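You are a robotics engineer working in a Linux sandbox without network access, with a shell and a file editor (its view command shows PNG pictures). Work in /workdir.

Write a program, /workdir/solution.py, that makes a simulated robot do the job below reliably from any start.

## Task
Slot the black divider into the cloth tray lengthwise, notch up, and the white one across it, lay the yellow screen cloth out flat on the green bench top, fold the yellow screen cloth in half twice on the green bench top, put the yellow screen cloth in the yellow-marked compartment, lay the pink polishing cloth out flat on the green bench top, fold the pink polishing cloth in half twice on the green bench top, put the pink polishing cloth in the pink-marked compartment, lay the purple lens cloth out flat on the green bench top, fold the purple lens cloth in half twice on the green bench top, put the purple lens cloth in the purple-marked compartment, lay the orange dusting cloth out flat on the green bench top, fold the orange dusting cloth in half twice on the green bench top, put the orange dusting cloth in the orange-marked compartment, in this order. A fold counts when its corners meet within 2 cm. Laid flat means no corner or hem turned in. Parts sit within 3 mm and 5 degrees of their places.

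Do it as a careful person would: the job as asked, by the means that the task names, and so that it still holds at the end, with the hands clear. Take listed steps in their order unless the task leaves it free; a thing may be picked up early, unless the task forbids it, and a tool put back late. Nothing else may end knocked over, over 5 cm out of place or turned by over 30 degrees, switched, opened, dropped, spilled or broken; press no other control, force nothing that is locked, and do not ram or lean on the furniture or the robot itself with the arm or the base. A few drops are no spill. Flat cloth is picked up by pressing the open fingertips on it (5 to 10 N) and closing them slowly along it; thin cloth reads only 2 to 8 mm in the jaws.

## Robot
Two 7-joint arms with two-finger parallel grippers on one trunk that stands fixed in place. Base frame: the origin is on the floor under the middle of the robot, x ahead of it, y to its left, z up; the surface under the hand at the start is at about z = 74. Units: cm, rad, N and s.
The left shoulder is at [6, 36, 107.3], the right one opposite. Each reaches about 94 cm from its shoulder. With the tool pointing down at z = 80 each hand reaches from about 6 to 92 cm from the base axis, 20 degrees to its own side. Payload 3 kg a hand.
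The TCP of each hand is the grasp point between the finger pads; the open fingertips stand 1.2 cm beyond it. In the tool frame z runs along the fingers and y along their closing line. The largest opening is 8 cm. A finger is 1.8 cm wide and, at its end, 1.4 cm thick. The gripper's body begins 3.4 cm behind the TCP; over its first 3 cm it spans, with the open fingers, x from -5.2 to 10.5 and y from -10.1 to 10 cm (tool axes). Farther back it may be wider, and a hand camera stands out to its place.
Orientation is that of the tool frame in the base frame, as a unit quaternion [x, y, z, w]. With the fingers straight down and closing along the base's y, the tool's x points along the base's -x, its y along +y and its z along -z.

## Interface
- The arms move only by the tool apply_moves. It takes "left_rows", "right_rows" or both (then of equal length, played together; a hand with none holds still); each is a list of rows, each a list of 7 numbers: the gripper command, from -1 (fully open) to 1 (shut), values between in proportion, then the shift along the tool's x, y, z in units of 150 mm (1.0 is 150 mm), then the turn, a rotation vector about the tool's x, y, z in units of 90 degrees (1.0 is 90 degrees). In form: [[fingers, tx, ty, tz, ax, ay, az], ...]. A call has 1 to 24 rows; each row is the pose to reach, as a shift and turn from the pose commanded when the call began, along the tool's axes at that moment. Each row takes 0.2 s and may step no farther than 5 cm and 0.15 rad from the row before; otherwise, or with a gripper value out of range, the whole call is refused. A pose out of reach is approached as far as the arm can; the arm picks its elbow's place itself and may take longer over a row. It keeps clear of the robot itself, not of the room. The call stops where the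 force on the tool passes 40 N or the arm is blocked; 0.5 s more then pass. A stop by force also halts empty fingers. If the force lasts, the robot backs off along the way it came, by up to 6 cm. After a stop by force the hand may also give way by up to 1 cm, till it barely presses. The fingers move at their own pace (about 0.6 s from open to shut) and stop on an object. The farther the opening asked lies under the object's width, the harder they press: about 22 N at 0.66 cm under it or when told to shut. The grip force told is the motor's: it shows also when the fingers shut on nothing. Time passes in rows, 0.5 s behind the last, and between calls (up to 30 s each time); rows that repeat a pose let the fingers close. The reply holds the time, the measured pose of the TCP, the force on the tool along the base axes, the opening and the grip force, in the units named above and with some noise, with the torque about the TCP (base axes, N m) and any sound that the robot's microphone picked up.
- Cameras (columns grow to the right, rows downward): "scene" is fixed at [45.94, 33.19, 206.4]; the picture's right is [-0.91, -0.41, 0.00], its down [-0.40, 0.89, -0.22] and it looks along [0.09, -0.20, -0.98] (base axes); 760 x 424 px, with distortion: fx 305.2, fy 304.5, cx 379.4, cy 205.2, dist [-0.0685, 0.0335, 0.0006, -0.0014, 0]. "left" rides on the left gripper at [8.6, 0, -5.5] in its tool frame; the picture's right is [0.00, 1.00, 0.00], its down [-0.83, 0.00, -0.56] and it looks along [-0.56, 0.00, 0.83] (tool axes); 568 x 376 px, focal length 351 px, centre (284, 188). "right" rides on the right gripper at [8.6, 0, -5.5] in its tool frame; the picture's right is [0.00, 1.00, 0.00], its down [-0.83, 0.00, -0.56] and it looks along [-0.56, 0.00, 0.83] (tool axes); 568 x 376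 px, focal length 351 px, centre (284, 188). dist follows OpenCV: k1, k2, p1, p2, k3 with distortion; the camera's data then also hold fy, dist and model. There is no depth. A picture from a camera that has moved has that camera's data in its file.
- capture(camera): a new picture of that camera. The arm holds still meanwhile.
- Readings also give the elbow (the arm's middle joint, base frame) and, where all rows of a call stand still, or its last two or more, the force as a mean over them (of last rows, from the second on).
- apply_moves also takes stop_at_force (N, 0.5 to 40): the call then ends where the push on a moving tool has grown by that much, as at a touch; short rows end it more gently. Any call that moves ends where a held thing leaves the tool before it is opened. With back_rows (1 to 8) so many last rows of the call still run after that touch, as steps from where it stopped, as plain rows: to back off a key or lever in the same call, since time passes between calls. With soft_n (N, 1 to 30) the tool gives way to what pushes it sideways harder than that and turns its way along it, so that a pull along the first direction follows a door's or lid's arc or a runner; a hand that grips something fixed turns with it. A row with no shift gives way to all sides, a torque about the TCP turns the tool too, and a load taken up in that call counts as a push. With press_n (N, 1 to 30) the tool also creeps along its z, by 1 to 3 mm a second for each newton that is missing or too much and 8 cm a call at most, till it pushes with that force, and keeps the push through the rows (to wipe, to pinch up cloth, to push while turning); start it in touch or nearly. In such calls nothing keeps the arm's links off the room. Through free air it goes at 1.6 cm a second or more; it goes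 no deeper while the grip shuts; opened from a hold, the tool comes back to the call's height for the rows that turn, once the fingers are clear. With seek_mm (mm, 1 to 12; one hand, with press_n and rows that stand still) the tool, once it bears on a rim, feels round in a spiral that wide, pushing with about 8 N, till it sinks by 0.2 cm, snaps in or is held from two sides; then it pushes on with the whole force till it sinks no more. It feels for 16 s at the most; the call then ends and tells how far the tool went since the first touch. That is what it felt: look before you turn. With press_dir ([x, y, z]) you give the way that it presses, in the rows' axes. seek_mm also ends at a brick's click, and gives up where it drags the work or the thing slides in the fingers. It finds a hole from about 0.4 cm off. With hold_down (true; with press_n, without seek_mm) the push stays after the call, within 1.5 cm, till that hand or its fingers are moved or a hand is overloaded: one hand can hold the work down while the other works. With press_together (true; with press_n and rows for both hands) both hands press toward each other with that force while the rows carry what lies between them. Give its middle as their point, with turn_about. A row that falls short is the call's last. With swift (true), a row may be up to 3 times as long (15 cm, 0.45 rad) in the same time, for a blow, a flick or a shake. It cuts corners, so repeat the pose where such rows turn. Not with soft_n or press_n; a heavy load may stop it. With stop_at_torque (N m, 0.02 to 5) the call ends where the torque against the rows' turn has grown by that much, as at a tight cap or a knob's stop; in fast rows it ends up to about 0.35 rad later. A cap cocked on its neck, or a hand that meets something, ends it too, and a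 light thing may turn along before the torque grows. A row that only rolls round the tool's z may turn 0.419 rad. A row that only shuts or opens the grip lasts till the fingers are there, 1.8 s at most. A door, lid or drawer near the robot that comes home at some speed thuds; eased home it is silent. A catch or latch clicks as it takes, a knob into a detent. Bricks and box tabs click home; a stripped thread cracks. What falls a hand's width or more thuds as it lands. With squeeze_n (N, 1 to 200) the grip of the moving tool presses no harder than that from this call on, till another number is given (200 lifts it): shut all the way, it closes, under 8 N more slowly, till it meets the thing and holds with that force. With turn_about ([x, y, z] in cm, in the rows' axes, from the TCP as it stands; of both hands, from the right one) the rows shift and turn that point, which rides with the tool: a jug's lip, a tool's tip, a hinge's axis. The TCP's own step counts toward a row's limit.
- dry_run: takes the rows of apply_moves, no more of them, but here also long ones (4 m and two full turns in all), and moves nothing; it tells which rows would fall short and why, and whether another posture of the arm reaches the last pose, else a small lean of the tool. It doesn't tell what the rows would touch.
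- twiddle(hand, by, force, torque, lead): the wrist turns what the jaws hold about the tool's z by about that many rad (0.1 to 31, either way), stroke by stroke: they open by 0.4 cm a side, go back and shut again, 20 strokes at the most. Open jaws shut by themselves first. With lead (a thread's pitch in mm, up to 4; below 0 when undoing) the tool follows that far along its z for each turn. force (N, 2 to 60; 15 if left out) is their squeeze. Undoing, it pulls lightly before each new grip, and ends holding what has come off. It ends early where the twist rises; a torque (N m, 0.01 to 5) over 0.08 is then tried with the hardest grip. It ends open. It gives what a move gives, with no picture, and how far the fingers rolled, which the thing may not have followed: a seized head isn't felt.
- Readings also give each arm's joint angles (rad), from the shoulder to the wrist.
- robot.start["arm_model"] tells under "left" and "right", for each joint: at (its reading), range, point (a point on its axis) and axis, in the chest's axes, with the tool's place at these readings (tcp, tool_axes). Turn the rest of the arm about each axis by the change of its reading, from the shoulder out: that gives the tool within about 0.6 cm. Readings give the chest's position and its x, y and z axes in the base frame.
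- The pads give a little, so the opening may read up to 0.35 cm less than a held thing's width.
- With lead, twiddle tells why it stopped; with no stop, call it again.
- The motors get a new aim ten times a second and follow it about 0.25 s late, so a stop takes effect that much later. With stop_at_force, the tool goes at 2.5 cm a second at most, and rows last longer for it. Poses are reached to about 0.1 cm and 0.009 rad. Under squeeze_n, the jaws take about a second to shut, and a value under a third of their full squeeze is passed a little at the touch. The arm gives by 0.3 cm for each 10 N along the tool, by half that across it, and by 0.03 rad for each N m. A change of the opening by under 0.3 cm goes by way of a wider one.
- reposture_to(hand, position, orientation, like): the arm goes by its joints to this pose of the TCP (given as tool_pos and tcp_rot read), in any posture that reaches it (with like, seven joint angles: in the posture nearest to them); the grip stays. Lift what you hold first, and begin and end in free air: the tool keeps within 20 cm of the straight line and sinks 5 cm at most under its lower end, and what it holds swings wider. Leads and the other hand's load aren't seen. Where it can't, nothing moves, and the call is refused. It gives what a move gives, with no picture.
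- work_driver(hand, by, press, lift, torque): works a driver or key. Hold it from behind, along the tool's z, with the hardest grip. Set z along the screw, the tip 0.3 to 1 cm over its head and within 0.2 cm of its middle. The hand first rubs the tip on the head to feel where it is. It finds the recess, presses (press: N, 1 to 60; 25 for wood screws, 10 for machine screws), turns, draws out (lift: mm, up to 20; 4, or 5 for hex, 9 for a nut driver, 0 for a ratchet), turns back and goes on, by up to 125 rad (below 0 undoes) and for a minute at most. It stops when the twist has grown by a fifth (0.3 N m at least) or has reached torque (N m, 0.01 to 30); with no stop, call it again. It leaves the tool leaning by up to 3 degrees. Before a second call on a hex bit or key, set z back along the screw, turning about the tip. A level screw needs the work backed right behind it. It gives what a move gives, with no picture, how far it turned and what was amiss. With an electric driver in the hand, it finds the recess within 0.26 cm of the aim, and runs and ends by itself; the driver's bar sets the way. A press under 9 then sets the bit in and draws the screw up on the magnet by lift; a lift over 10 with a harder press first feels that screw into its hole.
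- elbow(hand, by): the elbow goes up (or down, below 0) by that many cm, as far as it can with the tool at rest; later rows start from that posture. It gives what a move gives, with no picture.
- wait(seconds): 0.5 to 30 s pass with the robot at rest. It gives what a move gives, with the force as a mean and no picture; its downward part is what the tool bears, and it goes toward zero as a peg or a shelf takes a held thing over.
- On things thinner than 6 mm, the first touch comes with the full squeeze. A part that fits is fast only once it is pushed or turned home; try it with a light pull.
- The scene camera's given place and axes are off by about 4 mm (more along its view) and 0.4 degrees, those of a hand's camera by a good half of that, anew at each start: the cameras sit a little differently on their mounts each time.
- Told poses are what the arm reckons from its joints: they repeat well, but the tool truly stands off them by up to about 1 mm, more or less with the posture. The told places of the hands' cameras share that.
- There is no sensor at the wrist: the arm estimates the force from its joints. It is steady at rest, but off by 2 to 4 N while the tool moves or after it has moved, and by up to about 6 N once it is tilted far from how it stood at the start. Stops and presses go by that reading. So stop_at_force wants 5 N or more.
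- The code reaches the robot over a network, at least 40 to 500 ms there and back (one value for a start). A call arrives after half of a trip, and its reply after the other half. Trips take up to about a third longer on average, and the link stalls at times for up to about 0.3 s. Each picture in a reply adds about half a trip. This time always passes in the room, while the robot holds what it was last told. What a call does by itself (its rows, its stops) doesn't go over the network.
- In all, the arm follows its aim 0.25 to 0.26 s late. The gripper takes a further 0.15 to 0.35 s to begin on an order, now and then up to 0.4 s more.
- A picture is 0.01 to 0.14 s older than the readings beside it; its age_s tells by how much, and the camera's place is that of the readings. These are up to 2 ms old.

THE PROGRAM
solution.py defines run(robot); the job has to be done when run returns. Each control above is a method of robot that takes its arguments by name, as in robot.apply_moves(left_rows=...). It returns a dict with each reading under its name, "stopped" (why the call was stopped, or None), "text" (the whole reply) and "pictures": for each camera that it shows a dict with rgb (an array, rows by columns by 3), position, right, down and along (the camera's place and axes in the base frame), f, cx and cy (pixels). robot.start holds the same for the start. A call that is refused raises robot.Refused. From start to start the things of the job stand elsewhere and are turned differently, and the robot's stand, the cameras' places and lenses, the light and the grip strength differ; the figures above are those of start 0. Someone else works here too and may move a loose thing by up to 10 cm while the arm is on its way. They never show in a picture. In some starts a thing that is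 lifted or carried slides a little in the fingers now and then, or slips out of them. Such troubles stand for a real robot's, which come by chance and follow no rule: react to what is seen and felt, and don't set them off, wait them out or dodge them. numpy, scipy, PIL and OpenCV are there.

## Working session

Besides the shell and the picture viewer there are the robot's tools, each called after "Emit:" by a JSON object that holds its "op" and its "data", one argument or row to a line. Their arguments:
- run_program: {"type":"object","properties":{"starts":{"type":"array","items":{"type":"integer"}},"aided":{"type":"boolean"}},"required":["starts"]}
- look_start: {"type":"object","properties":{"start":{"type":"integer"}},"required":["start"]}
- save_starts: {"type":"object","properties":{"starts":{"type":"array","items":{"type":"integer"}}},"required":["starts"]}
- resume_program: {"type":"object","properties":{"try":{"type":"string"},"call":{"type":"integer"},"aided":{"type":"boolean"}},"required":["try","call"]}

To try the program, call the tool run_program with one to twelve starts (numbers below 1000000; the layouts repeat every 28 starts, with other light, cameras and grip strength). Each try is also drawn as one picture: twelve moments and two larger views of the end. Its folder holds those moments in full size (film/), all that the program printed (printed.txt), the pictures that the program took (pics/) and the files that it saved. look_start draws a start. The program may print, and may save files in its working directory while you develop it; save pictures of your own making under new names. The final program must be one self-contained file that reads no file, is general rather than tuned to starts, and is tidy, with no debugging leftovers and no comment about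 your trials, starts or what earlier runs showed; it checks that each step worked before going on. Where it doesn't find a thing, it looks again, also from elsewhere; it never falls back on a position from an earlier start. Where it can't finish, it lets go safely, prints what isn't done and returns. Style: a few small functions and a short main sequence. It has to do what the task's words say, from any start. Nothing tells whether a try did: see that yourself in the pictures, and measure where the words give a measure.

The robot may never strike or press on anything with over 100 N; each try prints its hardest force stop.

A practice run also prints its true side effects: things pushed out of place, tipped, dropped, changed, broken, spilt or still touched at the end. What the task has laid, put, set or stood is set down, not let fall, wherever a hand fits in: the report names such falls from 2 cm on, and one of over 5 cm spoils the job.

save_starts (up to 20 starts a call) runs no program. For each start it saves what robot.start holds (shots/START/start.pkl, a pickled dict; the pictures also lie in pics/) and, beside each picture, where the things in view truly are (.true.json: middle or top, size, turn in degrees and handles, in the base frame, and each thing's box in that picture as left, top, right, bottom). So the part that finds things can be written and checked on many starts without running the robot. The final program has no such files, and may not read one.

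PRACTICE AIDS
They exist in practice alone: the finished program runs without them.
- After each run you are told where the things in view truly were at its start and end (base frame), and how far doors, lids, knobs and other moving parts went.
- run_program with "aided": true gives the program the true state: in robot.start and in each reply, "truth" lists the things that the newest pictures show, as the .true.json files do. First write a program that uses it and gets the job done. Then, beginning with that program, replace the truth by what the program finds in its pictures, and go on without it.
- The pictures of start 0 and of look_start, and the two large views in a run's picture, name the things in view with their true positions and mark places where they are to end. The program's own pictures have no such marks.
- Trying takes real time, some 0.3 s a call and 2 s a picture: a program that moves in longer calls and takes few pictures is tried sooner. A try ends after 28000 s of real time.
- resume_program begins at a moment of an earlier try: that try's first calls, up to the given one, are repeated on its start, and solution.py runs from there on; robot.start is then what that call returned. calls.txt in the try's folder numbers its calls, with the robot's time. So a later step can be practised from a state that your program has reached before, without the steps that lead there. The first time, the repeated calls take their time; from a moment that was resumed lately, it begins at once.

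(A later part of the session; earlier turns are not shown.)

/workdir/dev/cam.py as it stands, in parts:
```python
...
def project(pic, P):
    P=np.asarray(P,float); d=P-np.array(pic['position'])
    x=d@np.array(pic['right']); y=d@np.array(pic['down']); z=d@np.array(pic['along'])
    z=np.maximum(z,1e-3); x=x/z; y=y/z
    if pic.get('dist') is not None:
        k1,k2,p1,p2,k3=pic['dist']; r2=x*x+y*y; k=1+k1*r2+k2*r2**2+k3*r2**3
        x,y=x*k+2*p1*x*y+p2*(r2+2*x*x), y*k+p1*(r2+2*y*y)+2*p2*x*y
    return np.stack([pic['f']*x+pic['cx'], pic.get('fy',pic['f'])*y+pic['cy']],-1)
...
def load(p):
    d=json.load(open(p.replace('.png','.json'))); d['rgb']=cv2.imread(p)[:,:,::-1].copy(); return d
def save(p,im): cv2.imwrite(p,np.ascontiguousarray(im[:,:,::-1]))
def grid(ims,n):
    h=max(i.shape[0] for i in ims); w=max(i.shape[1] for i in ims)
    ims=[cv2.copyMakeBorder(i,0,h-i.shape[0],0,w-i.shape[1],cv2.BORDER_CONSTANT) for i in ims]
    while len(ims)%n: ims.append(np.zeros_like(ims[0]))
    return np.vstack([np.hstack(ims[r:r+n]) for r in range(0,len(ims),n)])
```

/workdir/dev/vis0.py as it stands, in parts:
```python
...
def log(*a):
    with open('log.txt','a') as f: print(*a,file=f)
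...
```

View /workdir/view/a.png

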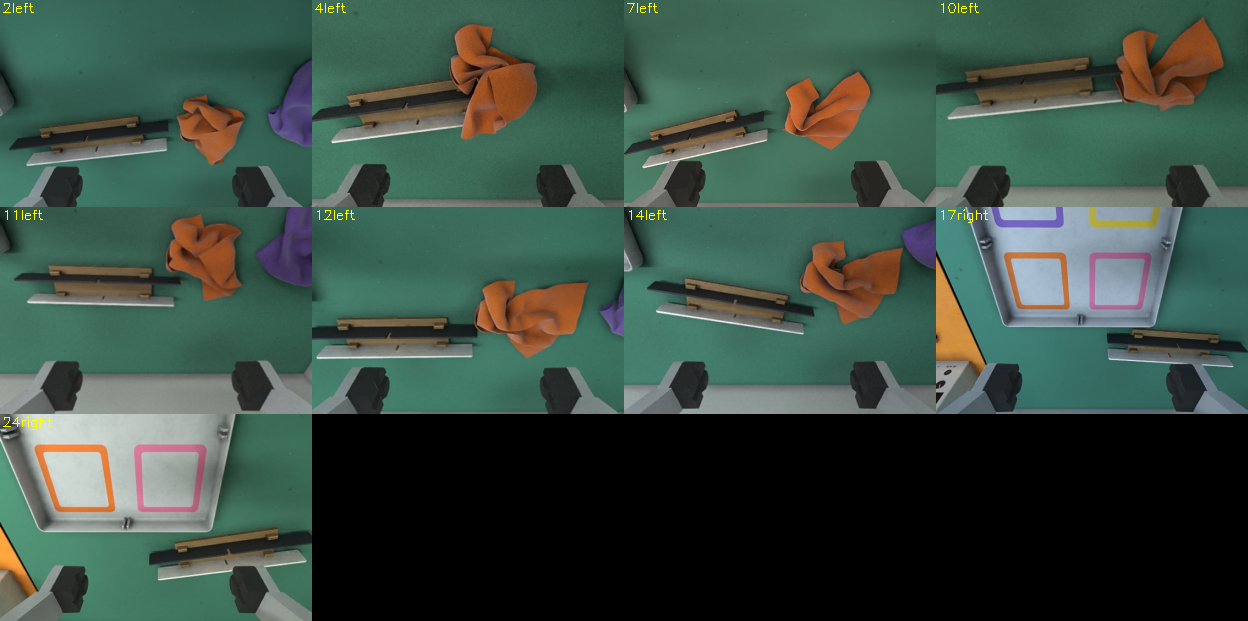

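```bash
cd /workdir; mkdir -p src; cat > /tmp/a.py <<'EOF'
import sys,json; sys.path.insert(0,'dev')
from cam import *
np.set_printoptions(precision=2,suppress=True,linewidth=200)
R={}
for s in range(28):
    st=pickle.load(open(f'shots/{s}/start.pkl','rb'))
    t={x['name']:x for c in ('scene','left','right') for x in json.load(open(f'shots/{s}/pics/000_{c}.true.json'))['things']}
    d=t['black divider']; e=np.array([np.cos(np.radians(d['yaw'])),np.sin(np.radians(d['yaw'])),0]); n=np.array([-e[1],e[0],0])
    ty=t['cloth tray']['centre'][1]; L=np.linspace(-5,5,8)[:,None]
    P={'black':d['centre']+e*L+[0,0,.5],'white':t['white divider']['centre']+e*L+[0,0,.5],'brown':np.array(d['centre'])-n*1.1+e*L+[0,0,-1.7],
       'green':np.array([85,ty+25,74])+e*L,'mat':np.array([70,ty-28.5,74])+L*[1,0,0],'tray':np.array([53.7,ty,74.4])+L*[.5,0,0]}
    for c,(x,y) in dict(yellow=(-1,1),pink=(1,1),purple=(-1,-1),orange=(1,-1)).items():
        P['ring '+c]=np.array([45+8.7*x,ty+y*(8.2-5.4),74.4])+L*[.6,0,0]
        k=[k for k in t if k.startswith(c+' ')]
        if k: P['cloth '+c]=np.array(t[k[0]]['centre'])+L*[.3,.3,0]
    for c in ('left','right'):
        p=st['pictures'][c]; hsv=cv2.cvtColor(cv2.GaussianBlur(p['rgb'],(0,0),1).astype(np.float32)/255,cv2.COLOR_RGB2HSV)
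        for k,v in P.items():
            uv=project(p,v).astype(int)
            if (uv>0).all() and (uv<[568,280]).all(): R.setdefault(k,[]).append(np.median(hsv[uv[:,1],uv[:,0]],0))
for k,v in R.items(): print(f'{k:14}',len(v),np.percentile(v,[0,15,85,100],axis=0).T.ravel())
EOF
python3 /tmp/a.py
```

```text
black          39 [ 30.    49.4  180.   204.     0.02   0.05   0.12   0.17   0.09   0.11   0.16   0.21]
white          33 [ 28.42  43.71 137.   204.02   0.02   0.03   0.09   0.13   0.41   0.43   0.57   0.59]
brown          41 [31.94 35.53 40.27 43.64  0.32  0.38  0.46  0.47  0.29  0.36  0.47  0.52]
cloth orange   28 [18.32 19.87 22.37 23.32  0.56  0.66  0.76  0.8   0.22  0.34  0.55  0.63]
mat            15 [29.66 30.75 34.36 41.31  0.6   0.68  0.74  0.75  0.79  0.83  1.    1.  ]
tray           16 [146.67 171.   203.95 208.01   0.02   0.04   0.15   0.19   0.6    0.64   0.76   0.85]
ring pink      15 [319.15 324.69 337.26 339.21   0.39   0.4    0.44   0.45   0.61   0.67   0.81   0.84]
ring orange    15 [22.71 23.93 25.26 26.3   0.65  0.73  0.77  0.78  0.68  0.73  0.88  0.89]
green          25 [152.45 154.08 165.95 171.88   0.43   0.44   0.48   0.51   0.38   0.42   0.52   0.58]
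cloth purple   7 [251.29 253.33 258.29 258.55   0.35   0.42   0.48   0.5    0.32   0.37   0.49   0.57]
```

```bash
cd /workdir; cat > src/1_core.py <<'EOF'
"""Slot two dividers into a tray, then lay out, fold and stow four cloths.

Lengths are in cm and angles in degrees, in the robot's base frame.
"""
import cv2
import numpy as np
from scipy.optimize import least_squares
from scipy.spatial.transform import Rotation

SIDE = {"left": 1, "right": -1}
OTHER = {"left": "right", "right": "left"}
SHOULDER = {"left": np.array([6.0, 36.0]), "right": np.array([6.0, -36.0])}
CAMERA_PLACE = np.array([8.6, 0.0, -5.5])
CAMERA_AXIS = np.array([-0.56, 0.0, 0.83])
BENCH_Z = 74.0
TOUCH_Z = BENCH_Z + 1.2
TRAY_FLOOR_Z = BENCH_Z + 0.4
TRAY_RIM_Z = BENCH_Z + 4.0
COLOURS = ("yellow", "pink", "purple", "orange")


class Mishap(Exception):
    """A step did not go as planned."""


# ---------------------------------------------------------------- geometry

def norm(v):
    return np.linalg.norm(v, axis=-1)


def unit(v):
    return v / np.maximum(norm(v), 1e-9)[..., None]


def heading(v):
    return np.degrees(np.arctan2(v[1], v[0]))


def towards(angle):
    return np.array([np.cos(np.radians(angle)), np.sin(np.radians(angle))])


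def wrap(angle, span=360):
    return (angle + span / 2) % span - span / 2


def turned(points, angle):
    """Points (2D or 3D) turned about the vertical."""
    size = np.shape(points)[-1]
    return points @ Rotation.from_euler("z", -angle, degrees=True).as_matrix()[:size, :size]


# ------------------------------------------------------------------ motion

def tool_axes(yaw, pitch=0.0, roll=0.0):
    """Fingers down, camera facing along yaw; pitch swings the fingers forward."""
    return Rotation.from_euler("ZYX", [yaw, -pitch, roll], degrees=True).as_matrix() * [-1, 1, -1]


def pose(xy=(None, None), z=None, yaw=None, pitch=None, roll=None, gap=None):
    """A waypoint of a hand; whatever is left out stays as it is."""
    return np.array([xy[0], xy[1], z, yaw, pitch, roll, gap], float)


def view_pose(target, distance, yaw, pitch):
    """The waypoint at which a hand's camera looks at a 3D point."""
    place = target - tool_axes(yaw, pitch) @ (CAMERA_PLACE + distance * CAMERA_AXIS)
    return pose(place, place[2], yaw, pitch, 0)


def easy_yaw(hand, xy, yaw, span=360):
    """The yaw, give or take whole spans, nearest the middle of the wrist's range."""
    middle = heading(xy[:2] - SHOULDER[hand]) - 45 * SIDE[hand]
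    return middle + wrap(yaw - middle, span)


class Rig:
    """The robot, moved by waypoints in the base frame."""

    def __init__(self, robot):
        self.robot = robot
        self.state = robot.start
        self.aim = {hand: self.measured(hand) for hand in SIDE}
        self.mount = {hand: np.zeros(6) for hand in SIDE}

    def place(self, hand):
        return np.array(self.state[hand + "_tool_pos"], float)

    def axes(self, hand):
        return Rotation.from_quat(self.state[hand + "_tcp_rot"]).as_matrix()

    def width(self, hand):
        return self.state[hand + "_width"]

    def holds(self, hand):
        return self.aim[hand][6] == 0 and self.width(hand) > 0.07

    def measured(self, hand):
        place = self.place(hand)
        yaw, dip, roll = Rotation.from_matrix(self.axes(hand) * [-1, 1, -1]).as_euler("ZYX", degrees=True)
        return pose(place, place[2], easy_yaw(hand, place, yaw), -dip, roll, self.width(hand))

    def look(self, hand):
        picture = remounted(self.robot.capture(camera=hand)["pictures"][hand], self.mount[hand])
        return picture

    def move(self, ways, pace=4.7, hold=0, smooth=False, **options):
        """Take each hand through its waypoints, in step with the other.

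        Returns whether a touch ended the move. Any other stop is a Mishap.
        """
        legs = max(len(way) for way in ways.values())
        paths = {}
        for hand, way in ways.items():
            path = [np.append(self.measured(hand)[:6], self.aim[hand][6])]
            goal = self.aim[hand]
            for waypoint in way + [pose()] * (legs - len(way)):
                goal = np.where(np.isnan(waypoint), goal, waypoint)
                path.append(goal)
            paths[hand] = np.array(path)
        moments = np.append(row_moments(np.array(list(paths.values())), pace, smooth), [legs] * hold)
        tracks = {hand: np.array([np.interp(moments, range(legs + 1), column) for column in path.T]).T
                  for hand, path in paths.items()}
        return any(self.play({hand: track[first:first + 24] for hand, track in tracks.items()}, options)
                   for first in range(0, len(moments), 24))

    def play(self, tracks, options):
        rows = {hand + "_rows": [self.row(hand, point) for point in track] for hand, track in tracks.items()}
        self.state = self.robot.apply_moves(**rows, **options)
        stopped = self.state["stopped"]
        trace(self, tracks, options)  #dbg
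        for hand, track in tracks.items():
            self.aim[hand] = np.append(self.measured(hand)[:6], track[-1, 6]) if stopped else track[-1]
        if stopped and not {"stop_at_force", "press_n"} & set(options):
            raise Mishap(stopped)
        return bool(stopped)

    def row(self, hand, point):
        axes = self.axes(hand)
        shift = (point[:3] - self.place(hand)) @ axes / 15
        turn = Rotation.from_matrix(axes.T @ tool_axes(*point[3:6])).as_rotvec(degrees=True) / 90
        return [float(value) for value in (np.clip(1 - point[6] / 4, -1, 1), *shift, *turn)]


def row_moments(paths, pace, smooth):
    """Where along the paths' legs the rows fall, so that no row steps too far."""
    step = np.abs(np.diff(paths, axis=1))
    turn = np.hypot(step[..., 3] + step[..., 5], step[..., 4])
    rows = np.maximum(np.maximum(norm(step[..., :3]) / pace, turn / 8).max(axis=0), 1)
    marks = np.append(0, np.cumsum(rows if smooth else np.ceil(rows)))
    share = np.linspace(0, 1, int(np.ceil(marks[-1] * (1.5 if smooth else 1))) + 1)[1:]
    if smooth:
        share = share ** 2 * (3 - 2 * share)
    return np.interp(share * marks[-1], marks, range(len(marks)))


EOF
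cat > src/2_vision.py <<'EOF'
# ------------------------------------------------------------------ vision

# Lowest hue, highest hue and lowest saturation.
TINTS = {"yellow": (42, 68, 0.45), "pink": (305, 358, 0.22), "purple": (238, 290, 0.25),
         "orange": (5, 28.5, 0.42), "green": (130, 190, 0.3), "brown": (28.5, 48, 0.27)}


def remounted(picture, error):
    """The picture with its camera shifted and turned by an error given in the camera's axes."""
    axes = np.array([picture["right"], picture["down"], picture["along"]], float)
    right, down, along = Rotation.from_rotvec(error[3:], degrees=True).as_matrix() @ axes
    return dict(picture, position=picture["position"] + error[:3] @ axes, right=right, down=down, along=along)


def project(picture, points):
    """Pixels at which 3D points show."""
    seen = (points - picture["position"]) @ np.array([picture["right"], picture["down"], picture["along"]]).T
    return picture["f"] * seen[:, :2] / np.maximum(seen[:, 2:], 1e-3) + [picture["cx"] - 0.5, picture["cy"] - 0.5]


def rays(picture, pixels):
    slope = (np.reshape(pixels, (-1, 2)) - [picture["cx"] - 0.5, picture["cy"] - 0.5]) / picture["f"]
    return slope @ np.array([picture["right"], picture["down"]]) + picture["along"]


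def on_level(picture, pixels, z):
    """Where pixels lie on the level plane at height z."""
    ray, eye = rays(picture, pixels), picture["position"]
    return np.float32(eye[:2] + ray[:, :2] * (z - eye[2]) / np.minimum(ray[:, 2:], -1e-3))


def hsv(picture):
    return cv2.split(cv2.cvtColor(cv2.GaussianBlur(np.float32(picture["rgb"]) / 255, (0, 0), 0.8), cv2.COLOR_RGB2HSV))


def tint_mask(picture, colour):
    hue, saturation, value = hsv(picture)
    low, high, pale = TINTS[colour]
    return np.uint8((hue > low) & (hue < high) & (saturation > pale) & (saturation * value > 0.03))


def square(size):
    return np.ones((size, size), np.uint8)


def contours(mask, mode=cv2.RETR_EXTERNAL):
    return [c for c in cv2.findContours(mask, mode, cv2.CHAIN_APPROX_NONE)[0] if len(c) > 40]


def middle_of(outline):
    moments = cv2.moments(np.float32(outline))
    return np.array([moments["m10"], moments["m01"]]) / moments["m00"]


def see_marks(picture):
    """Middles of the tray's coloured frames that show whole, by colour."""
    marks = {}
    for colour in COLOURS:
        for contour in contours(tint_mask(picture, colour), cv2.RETR_LIST):
            outline = on_level(picture, contour, TRAY_FLOOR_Z)
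            area, box = cv2.contourArea(outline), np.prod(cv2.minAreaRect(outline)[1])
            if cv2.contourArea(contour, oriented=True) > 0 and 85 < area < 135 and area > 0.93 * box:
                marks[colour] = middle_of(outline)
    return marks


def see_bars(picture, shade, top_z):
    """Black or white bars standing over the bench, each as (middle, direction, length) of its top edge."""
    _, saturation, value = hsv(picture)
    green = tint_mask(picture, "green")
    if not green.any():
        return []
    ground = green | tint_mask(picture, "brown")
    bright = value > 0.7 * np.median(value[green > 0])
    bars = []
    for contour in contours(cv2.morphologyEx(np.uint8((saturation < 0.27) & (bright == (shade == "white"))),
                                             cv2.MORPH_OPEN, square(3))):
        blob = cv2.drawContours(np.zeros_like(green), [contour], 0, 1, -1)
        around = cv2.dilate(blob, square(11)) > cv2.dilate(blob, square(7))
        outline = on_level(picture, contour, top_z)
        _, size, angle = cv2.minAreaRect(outline)
        if max(size) < 12 or min(size) > 7 or ground[around].mean() < 0.55:
            continue
        angle += 90 * (size[0] < size[1])
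        along, across = turned(outline - picture["position"][:2], -angle).T
        far = np.percentile(across, 90 if across.mean() > 0 else 10)
        middle = [(along.min() + along.max()) / 2, far - 0.15 * np.sign(far)]
        bars.append((picture["position"][:2] + turned(middle, angle), angle, np.ptp(along)))
    return bars


def see_cloth(picture, colour):
    """Outline of a cloth lying on the bench, or None."""
    core = cv2.morphologyEx(tint_mask(picture, colour), cv2.MORPH_OPEN, square(3))
    solid = cv2.erode(core, square(21))
    outlines = [on_level(picture, contour, BENCH_Z + 0.15) for contour in contours(core)
                if (cv2.drawContours(np.zeros_like(core), [contour], 0, 1, -1) & solid).any()]
    outlines = [outline for outline in outlines if 25 < cv2.contourArea(outline) < 900]
    return max(outlines, key=cv2.contourArea, default=None)


EOF
cat > /tmp/a.py <<'EOF'
import sys,json,pickle; sys.path.insert(0,'dev')
import cam
exec(open('src/1_core.py').read()+open('src/2_vision.py').read())
np.set_printoptions(precision=2,suppress=True,linewidth=200)
def test(p,t,tag):
    p=remounted(p,np.zeros(6))
    for sh in ('black','white'):
        d=t[sh+' divider']; b=see_bars(p,sh,78.2)
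        if b: print(tag,sh,[(turned(m-d['centre'][:2],-d['yaw']).round(2).tolist(),round(wrap(a-d['yaw'],180),1),round(float(l),1)) for m,a,l in b],end=' | ')
    m=see_marks(p)
    if m: print(tag,{k[:2]:v.round(1).tolist() for k,v in m.items()},end='')
    print()
for s in (2,4,7,10,11,12,14,17,24,0):
    st=pickle.load(open(f'shots/{s}/start.pkl','rb'))
    t={x['name']:x for c in ('scene','left','right') for x in json.load(open(f'shots/{s}/pics/000_{c}.true.json'))['things']}
    for c in ('left','right'): test(st['pictures'][c],t,f'{s}{c}')
for f in ('002_right','008_right'): test(cam.load(f'runs/004_start0/pics/{f}.png'),t,f)
print({k:v for k,v in st['pictures']['left'].items() if k!='rgb'})
EOF
python3 /tmp/a.py
```

```text
2left black [([-0.06, 0.68], -0.4, 34.2)] | 2left white [([-0.02, 0.93], 0.1, 33.0)] | 
2right white [([10.96, 0.11], -0.4, 13.2), ([29.05, -16.41], -9.0, 33.1)] | 
4left black [([3.23, 0.39], -0.7, 27.4)] | 4left white [([-3.11, 26.65], -9.9, 40.5), ([3.93, 0.63], -0.4, 25.5)] | 
4right black [([10.31, 0.06], 0.3, 14.9)] | 4right white [([9.36, 0.25], -0.1, 15.8)] | 4right {'pi': [53.8, -22.7], 'or': [54.0, -39.2]}
7left black [([-0.37, 0.41], -0.4, 34.6)] | 7left white [([-9.88, 27.42], -16.9, 48.5)] | 
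7right black [([3.24, 0.1], -0.7, 26.4)] | 7right white [([30.69, 13.82], -17.3, 50.3)] | 7right {'pi': [53.7, -32.6], 'or': [53.7, -48.9]}
10left black [([0.29, 0.25], -0.1, 31.9)] | 10left white [([0.73, 0.61], 0.1, 33.0)] | 
10right black [([8.33, -0.2], -1.3, 18.1)] | 10right white [([7.45, 0.06], -0.1, 19.7)] | 
11left black [([-0.29, -0.43], 0.7, 33.3)] | 11left white [([-0.1, -0.12], 0.4, 32.4)] | 
11right black [([3.8, 0.0], 0.3, 27.2)] | 11right white [([2.25, 0.17], 0.5, 29.3)] | 11right {'pi': [53.9, -22.8], 'or': [53.9, -39.1]}
12left black [([-1.03, -0.01], -0.7, 31.4)] | 12left white [([-13.61, 22.32], -1.2, 45.3), ([0.2, 0.3], -0.3, 32.3)] | 
12right black [([2.45, 0.3], -0.6, 21.4)] | 12right {'pi': [54.1, -22.7], 'or': [54.0, -39.0]}
14left black [([-0.55, -0.1], 0.0, 31.9)] | 14left white [([0.07, 0.11], -0.1, 32.0)] | 
14right black [([6.07, -0.3], 0.2, 23.5)] | 14right white [([4.26, -0.22], -0.1, 27.6)] | 14right {'pi': [53.4, -17.9], 'or': [53.4, -34.3]}
17left black [([-7.89, 0.5], 3.5, 17.5)] | 17left white [([-6.73, 0.42], 0.1, 19.2)] | 
17right black [([2.53, 0.12], -0.2, 20.2)] | 17right {'pi': [53.9, -22.9], 'or': [53.9, -39.2]}
24left black [([-5.22, -0.26], -0.7, 25.3)] | 
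24right black [([0.32, -0.41], -0.1, 32.2)] | 24right {'pi': [53.5, -22.6], 'or': [53.5, -38.8]}
0left black [([-4.15, -0.42], -0.6, 26.8)] | 0left white [([-2.15, -0.22], 0.2, 29.9)] | 
0right black [([3.81, 0.12], -0.2, 26.0)] | 0right {'pi': [53.9, -22.9], 'or': [54.1, -39.1]}
002_right {'ye': [36.5, -22.9], 'pi': [53.8, -22.7], 'pu': [36.7, -39.1], 'or': [53.9, -39.0]}
008_right black [([-1.99, 0.2], -0.0, 29.3)] | 008_right white [([0.11, 0.12], 0.4, 21.9)] | 008_right {'pi': [54.1, -22.6]}
{'position': array([ 41.68,  11.34, 105.43]), 'right': array([-0.,  1.,  0.]), 'down': array([0.83, 0.  , 0.56]), 'along': array([ 0.56,  0.  , -0.83]), 'f': 350.9, 'cx': 284.0, 'cy': 188.0, 'age_s': 0.029}
```

```bash
cd /workdir; cat > /tmp/b.py <<'EOF'
import sys,json,pickle; sys.path.insert(0,'dev')
import cam
exec(open('src/1_core.py').read()+open('src/2_vision.py').read())
ims=[]
for p,(v0,u0) in ((cam.load('runs/004_start0/pics/008_right.png'),(220,70)),(pickle.load(open('shots/14/start.pkl','rb'))['pictures']['left'],(120,20)),(pickle.load(open('shots/7/start.pkl','rb'))['pictures']['left'],(190,0))):
    h,s,v=hsv(p); g=np.median(v[tint_mask(p,'green')>0])
    f=lambda a: np.repeat(np.clip(a*255,0,255).astype(np.uint8)[...,None],3,2)
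    for im in (p['rgb'],cv2.applyColorMap(f(s*v/g/0.5),cv2.COLORMAP_JET)[:,:,::-1],cv2.applyColorMap(f(v/g),cv2.COLORMAP_JET)[:,:,::-1]): ims.append(im[v0:v0+125,u0:u0+430])
cam.save('view/a.png',cam.grid(ims,3))
EOF
python3 /tmp/b.py
```

```text
(no output)
```

View /workdir/view/a.png

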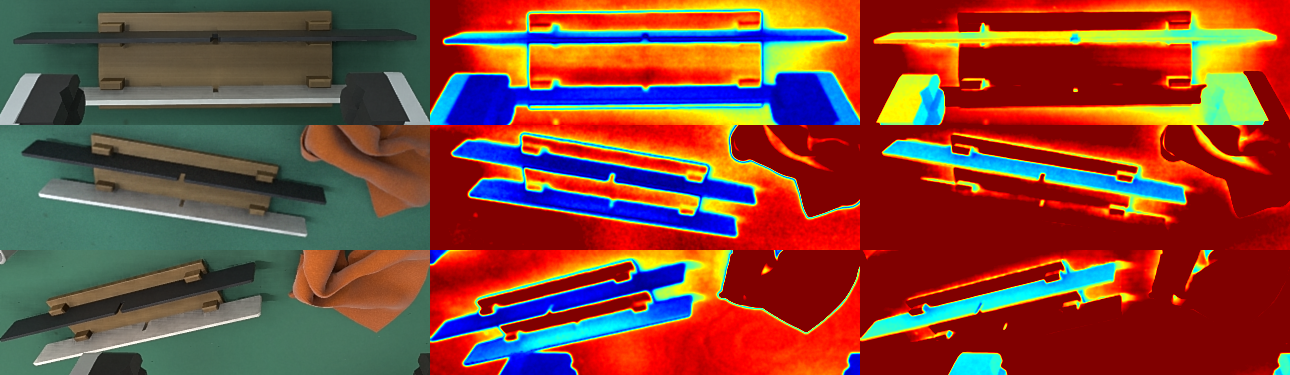

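```bash
cd /workdir; cat >> src/2_vision.py <<'EOF'
def see_notch(picture, middle, angle, z):
    """Where a bar's face is cut through at height z, or None."""
    along = np.arange(-4, 4, 0.04)
    points = np.array([[*(middle + step * towards(angle)), z + rise] for rise in (-0.3, 0, 0.3) for step in along])
    pixels = np.float32(project(picture, points)).reshape(3, -1, 2)
    face = cv2.remap(np.float32(picture["rgb"]), pixels, None, cv2.INTER_LINEAR).mean(axis=0)
    contrast = norm(face - np.median(face, axis=0))
    cut = along[contrast > contrast.max() / 2]
    log("   notch", contrast.max(), np.ptp(cut), cut.mean())  #dbg
    if contrast.max() > 20 and 0.25 < np.ptp(cut) < 1.3:
        return middle + cut.mean() * towards(angle)
    return None


def see_corners(outline):
    """Sharp outward corners of an outline, each as (tip, one edge's direction, the other's)."""
    ring = outline if cv2.contourArea(outline, oriented=True) > 0 else outline[::-1]
    ring = np.vstack([ring, ring[:1]])
    run = np.append(0, np.cumsum(norm(np.diff(ring, axis=0))))
    ring = np.column_stack([np.interp(np.arange(0, run[-1], 0.1), run, column) for column in ring.T])
    ahead = unit(np.roll(ring, -35, axis=0) - np.roll(ring, -6, axis=0))
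    behind = unit(np.roll(ring, 35, axis=0) - np.roll(ring, 6, axis=0))
    chord = unit(np.roll(ring, -20, axis=0) - np.roll(ring, 20, axis=0))
    bulge = np.sum((ring - np.roll(ring, 20, axis=0)) * turned(chord, -90), axis=1)
    peaks = (bulge > 0.8) & (bulge == np.max([np.roll(bulge, shift) for shift in range(-15, 16)], axis=0))
    return list(zip(ring[peaks], ahead[peaks], behind[peaks]))


def see_rectangle(outline):
    """Corners of the four-sided fit to an outline: near left, near right, far right, far left."""
    middle, _, angle = cv2.minAreaRect(outline)
    angle = wrap(angle, 90)
    lines = []
    for quarter in range(4):
        out, along = turned(outline - middle, -angle - 90 - 90 * quarter).T
        side = (out > 0.5 * out.max()) & (np.abs(along) < 0.8 * along.max())
        slope, offset = np.polyfit(along[side], out[side], 1)
        lines.append([*turned([1, -slope], angle + 90 + 90 * quarter), -offset])
    meets = np.cross(lines, np.roll(lines, -1, axis=0))
    return middle + meets[:, :2] / meets[:, 2:]


EOF
cat > src/3_tray.py <<'EOF'
# ------------------------------------------------------- tray and dividers

# Length, direction in the tray and height of the notch's middle over the lower edge.
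DIVIDERS = {"black": (34.2, 0, 2.7), "white": (32.2, 90, 0.7)}
DIVIDER_HEIGHT = 3.4
STAND_Z = BENCH_Z + 0.8
GRIP_HEIGHT = 2.2
GRIP_OFFSET = 4.0


def resting(hand):
    return pose((44, 38) if hand == "left" else (44, -60), 106, -60 * SIDE[hand], 0, 0, 8)


def bearing(hand, xy):
    return heading(xy - SHOULDER[hand])


def reach(hand, xy):
    return norm(xy - SHOULDER[hand])


def look_at(rig, hand, xy, turn=0, distance=50):
    """Picture of a place on the bench, from as nearly above as the arm reaches."""
    xy = np.array(xy, float)
    pitch = np.interp(reach(hand, xy), [45, 85], [-25, 8])
    view = view_pose(np.append(xy, BENCH_Z), distance, bearing(hand, xy) + turn, pitch)
    rig.move({hand: [view], OTHER[hand]: [resting(OTHER[hand])]})
    return rig.look(hand)


def tray_pose(marks):
    """Middle of the tray and the direction of its long side."""
    corners = np.array(list(marks.values()))
    spokes = sorted(corners - corners.mean(axis=0), key=heading)
    sides = spokes[0] + spokes[1], spokes[1] + spokes[2]
    long_side, short_side = sorted(sides, key=norm, reverse=True)
    angle = heading(long_side)
    return corners.mean(axis=0), angle + wrap(heading(short_side) - angle, 90) / 2


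def find_marks(rig, hand, guess=(45, -30)):
    """Look for the tray until all four of its marks show."""
    places = [guess, (45, -45), (45, -15), (60, -30)]
    for attempt in range(8):
        marks = see_marks(look_at(rig, hand, places.pop(0), distance=50 + attempt))
        if len(marks) == len(COLOURS):
            return marks
        places.insert(0 if marks else len(places), np.mean(list(marks.values()), axis=0) if marks else guess)
    raise Mishap("the tray was not found")


def calibrate(rig, hand, tray):
    """Find how the hand's camera really sits, from the tray's marks seen from several sides."""
    pictures = [look_at(rig, hand, tray, turn, distance) for turn, distance in ((50, 52), (0, 42), (-50, 52))]
    sights = [(picture, COLOURS.index(colour), project(picture, np.array([[*xy, TRAY_FLOOR_Z]])))
              for picture in pictures for colour, xy in see_marks(picture).items()]

    def misfit(unknown):
        marks = np.column_stack([tray + unknown[6:].reshape(4, 2), [TRAY_FLOOR_Z] * 4])
        misses = [project(remounted(picture, unknown[:6]), marks[[mark]]) - pixel for picture, mark, pixel in sights]
        return np.append(misses, 1.5 * unknown[:6])

    rig.mount[hand] = rig.mount[hand] + least_squares(misfit, np.zeros(14)).x[:6]
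    fit = least_squares(misfit, np.zeros(14)); log("calib", hand, len(sights), fit.x[:6], "rms", fit.fun[:-6].std().round(2), "tray", tray + fit.x[6:].reshape(4, 2).mean(0))  #dbg


def find_divider(rig, hand, shade, guess):
    """Middle and direction of a divider in its stand, with its notch the right way up."""
    length, _, notch_height = DIVIDERS[shade]
    for place in (guess, (68, -20), (68, 5), (55, -5)):
        picture = look_at(rig, hand, place, -bearing(hand, np.array(place)) / 2)
        for closer in range(4):
            bars = [bar for bar in see_bars(picture, shade, STAND_Z + DIVIDER_HEIGHT) if bar[2] < length + 2]
            log("   bars", shade, bars)  #dbg
            if not bars:
                break
            middle, angle, seen = max(bars, key=lambda bar: bar[2])
            if closer and seen > length - 5 and norm(middle - place) < 3:
                notch = see_notch(picture, middle, angle, STAND_Z + notch_height)
                if notch is not None:
                    return notch, angle
            place = middle
            rig.move({hand: [view_pose(np.append(place, STAND_Z + 3), 33 + closer, wrap(angle + 90, 180), 2 * closer)]})
            picture = rig.look(hand)
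    raise Mishap(f"the {shade} divider was not found")


def divider_grip(hand, middle, angle):
    """Where and at what yaw a hand holds a divider, clear of the notch."""
    facing = bearing(hand, middle) - 20 * SIDE[hand]
    yaw = facing + wrap(angle - facing, 180)
    return middle - GRIP_OFFSET * towards(yaw), yaw


def take_divider(rig, hand, middle, angle):
    xy, yaw = divider_grip(hand, middle, angle)
    rig.move({hand: [pose(xy - 3 * unit(xy - SHOULDER[hand]), BENCH_Z + 14, yaw, 0, 0, 3), pose(xy, STAND_Z + 5.5)]})
    if not rig.move({hand: [pose(z=STAND_Z + GRIP_HEIGHT)]}, stop_at_force=8):
        rig.move({hand: [pose(gap=1), pose(gap=0)]}, hold=1)
    rig.move({hand: [pose(z=STAND_Z + GRIP_HEIGHT + 2), pose(z=TRAY_RIM_Z + 7)]}, pace=2)
    log("  took", rig.width(hand))  #dbg
    if not rig.holds(hand):
        raise Mishap("the divider was missed")


def insert_divider(rig, hand, middle, angle):
    """Dip the far end into its slot, slide it up to the wall, then lower the near end."""
    xy, yaw = divider_grip(hand, middle, angle)
    ahead, rim = towards(yaw), TRAY_RIM_Z + GRIP_HEIGHT
    rig.move({hand: [pose(xy, rim + 7, yaw, 0), pose(xy - 0.35 * ahead, rim + 2.5, pitch=-3.5)]}, pace=3.5)
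    thing(rig, hand, "over")  #dbg
    if not rig.move({hand: [pose(z=rim - 0.2)]}, stop_at_force=8):
        thing(rig, hand, "dipped")  #dbg
        rig.move({hand: [pose(xy + 0.2 * ahead), pose(), pose(z=rim - 0.7, pitch=-1), pose(z=rim - 1.1, pitch=0), pose(xy)]})
        thing(rig, hand, "level")  #dbg
        rig.move({hand: [pose(z=TRAY_FLOOR_Z + GRIP_HEIGHT - 0.1)]}, pace=0.3, stop_at_force=8)
    thing(rig, hand, "down")  #dbg
    return rig.place(hand)[2] < TRAY_FLOOR_Z + GRIP_HEIGHT + 0.8


def press_home(rig, hand):
    """Let go of a divider, press on its top edge and tell whether it stands on the tray's floor."""
    top = TRAY_FLOOR_Z + DIVIDER_HEIGHT + TOUCH_Z - BENCH_Z
    rig.move({hand: [pose(gap=2), pose(), pose(z=top + 1.2), pose(), pose(gap=0)]}, pace=2)
    touched = rig.move({hand: [pose(z=top - 0.6)]}, pace=0.2, stop_at_force=7)
    height = rig.place(hand)[2] - top
    thing(rig, hand, f"pressed {touched} {height:.2f}")  #dbg
    rig.move({hand: [pose(z=top + 8), pose(gap=8)]})
    return touched and abs(height) < 0.2


def fit_divider(rig, shade, tray):
    middle, _ = find_divider(rig, "right", shade, tray + [24, 26])
    hand = min(SIDE, key=lambda hand: max(reach(hand, middle), reach(hand, tray)))
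    if hand == "left":
        middle, _ = find_divider(rig, hand, shade, middle)
    divider_error(rig, shade, middle, _)  #dbg
    take_divider(rig, hand, middle, _)
    thing(rig, hand, "lifted")  #dbg
    return hand


EOF
echo ok
```

```text
ok
```

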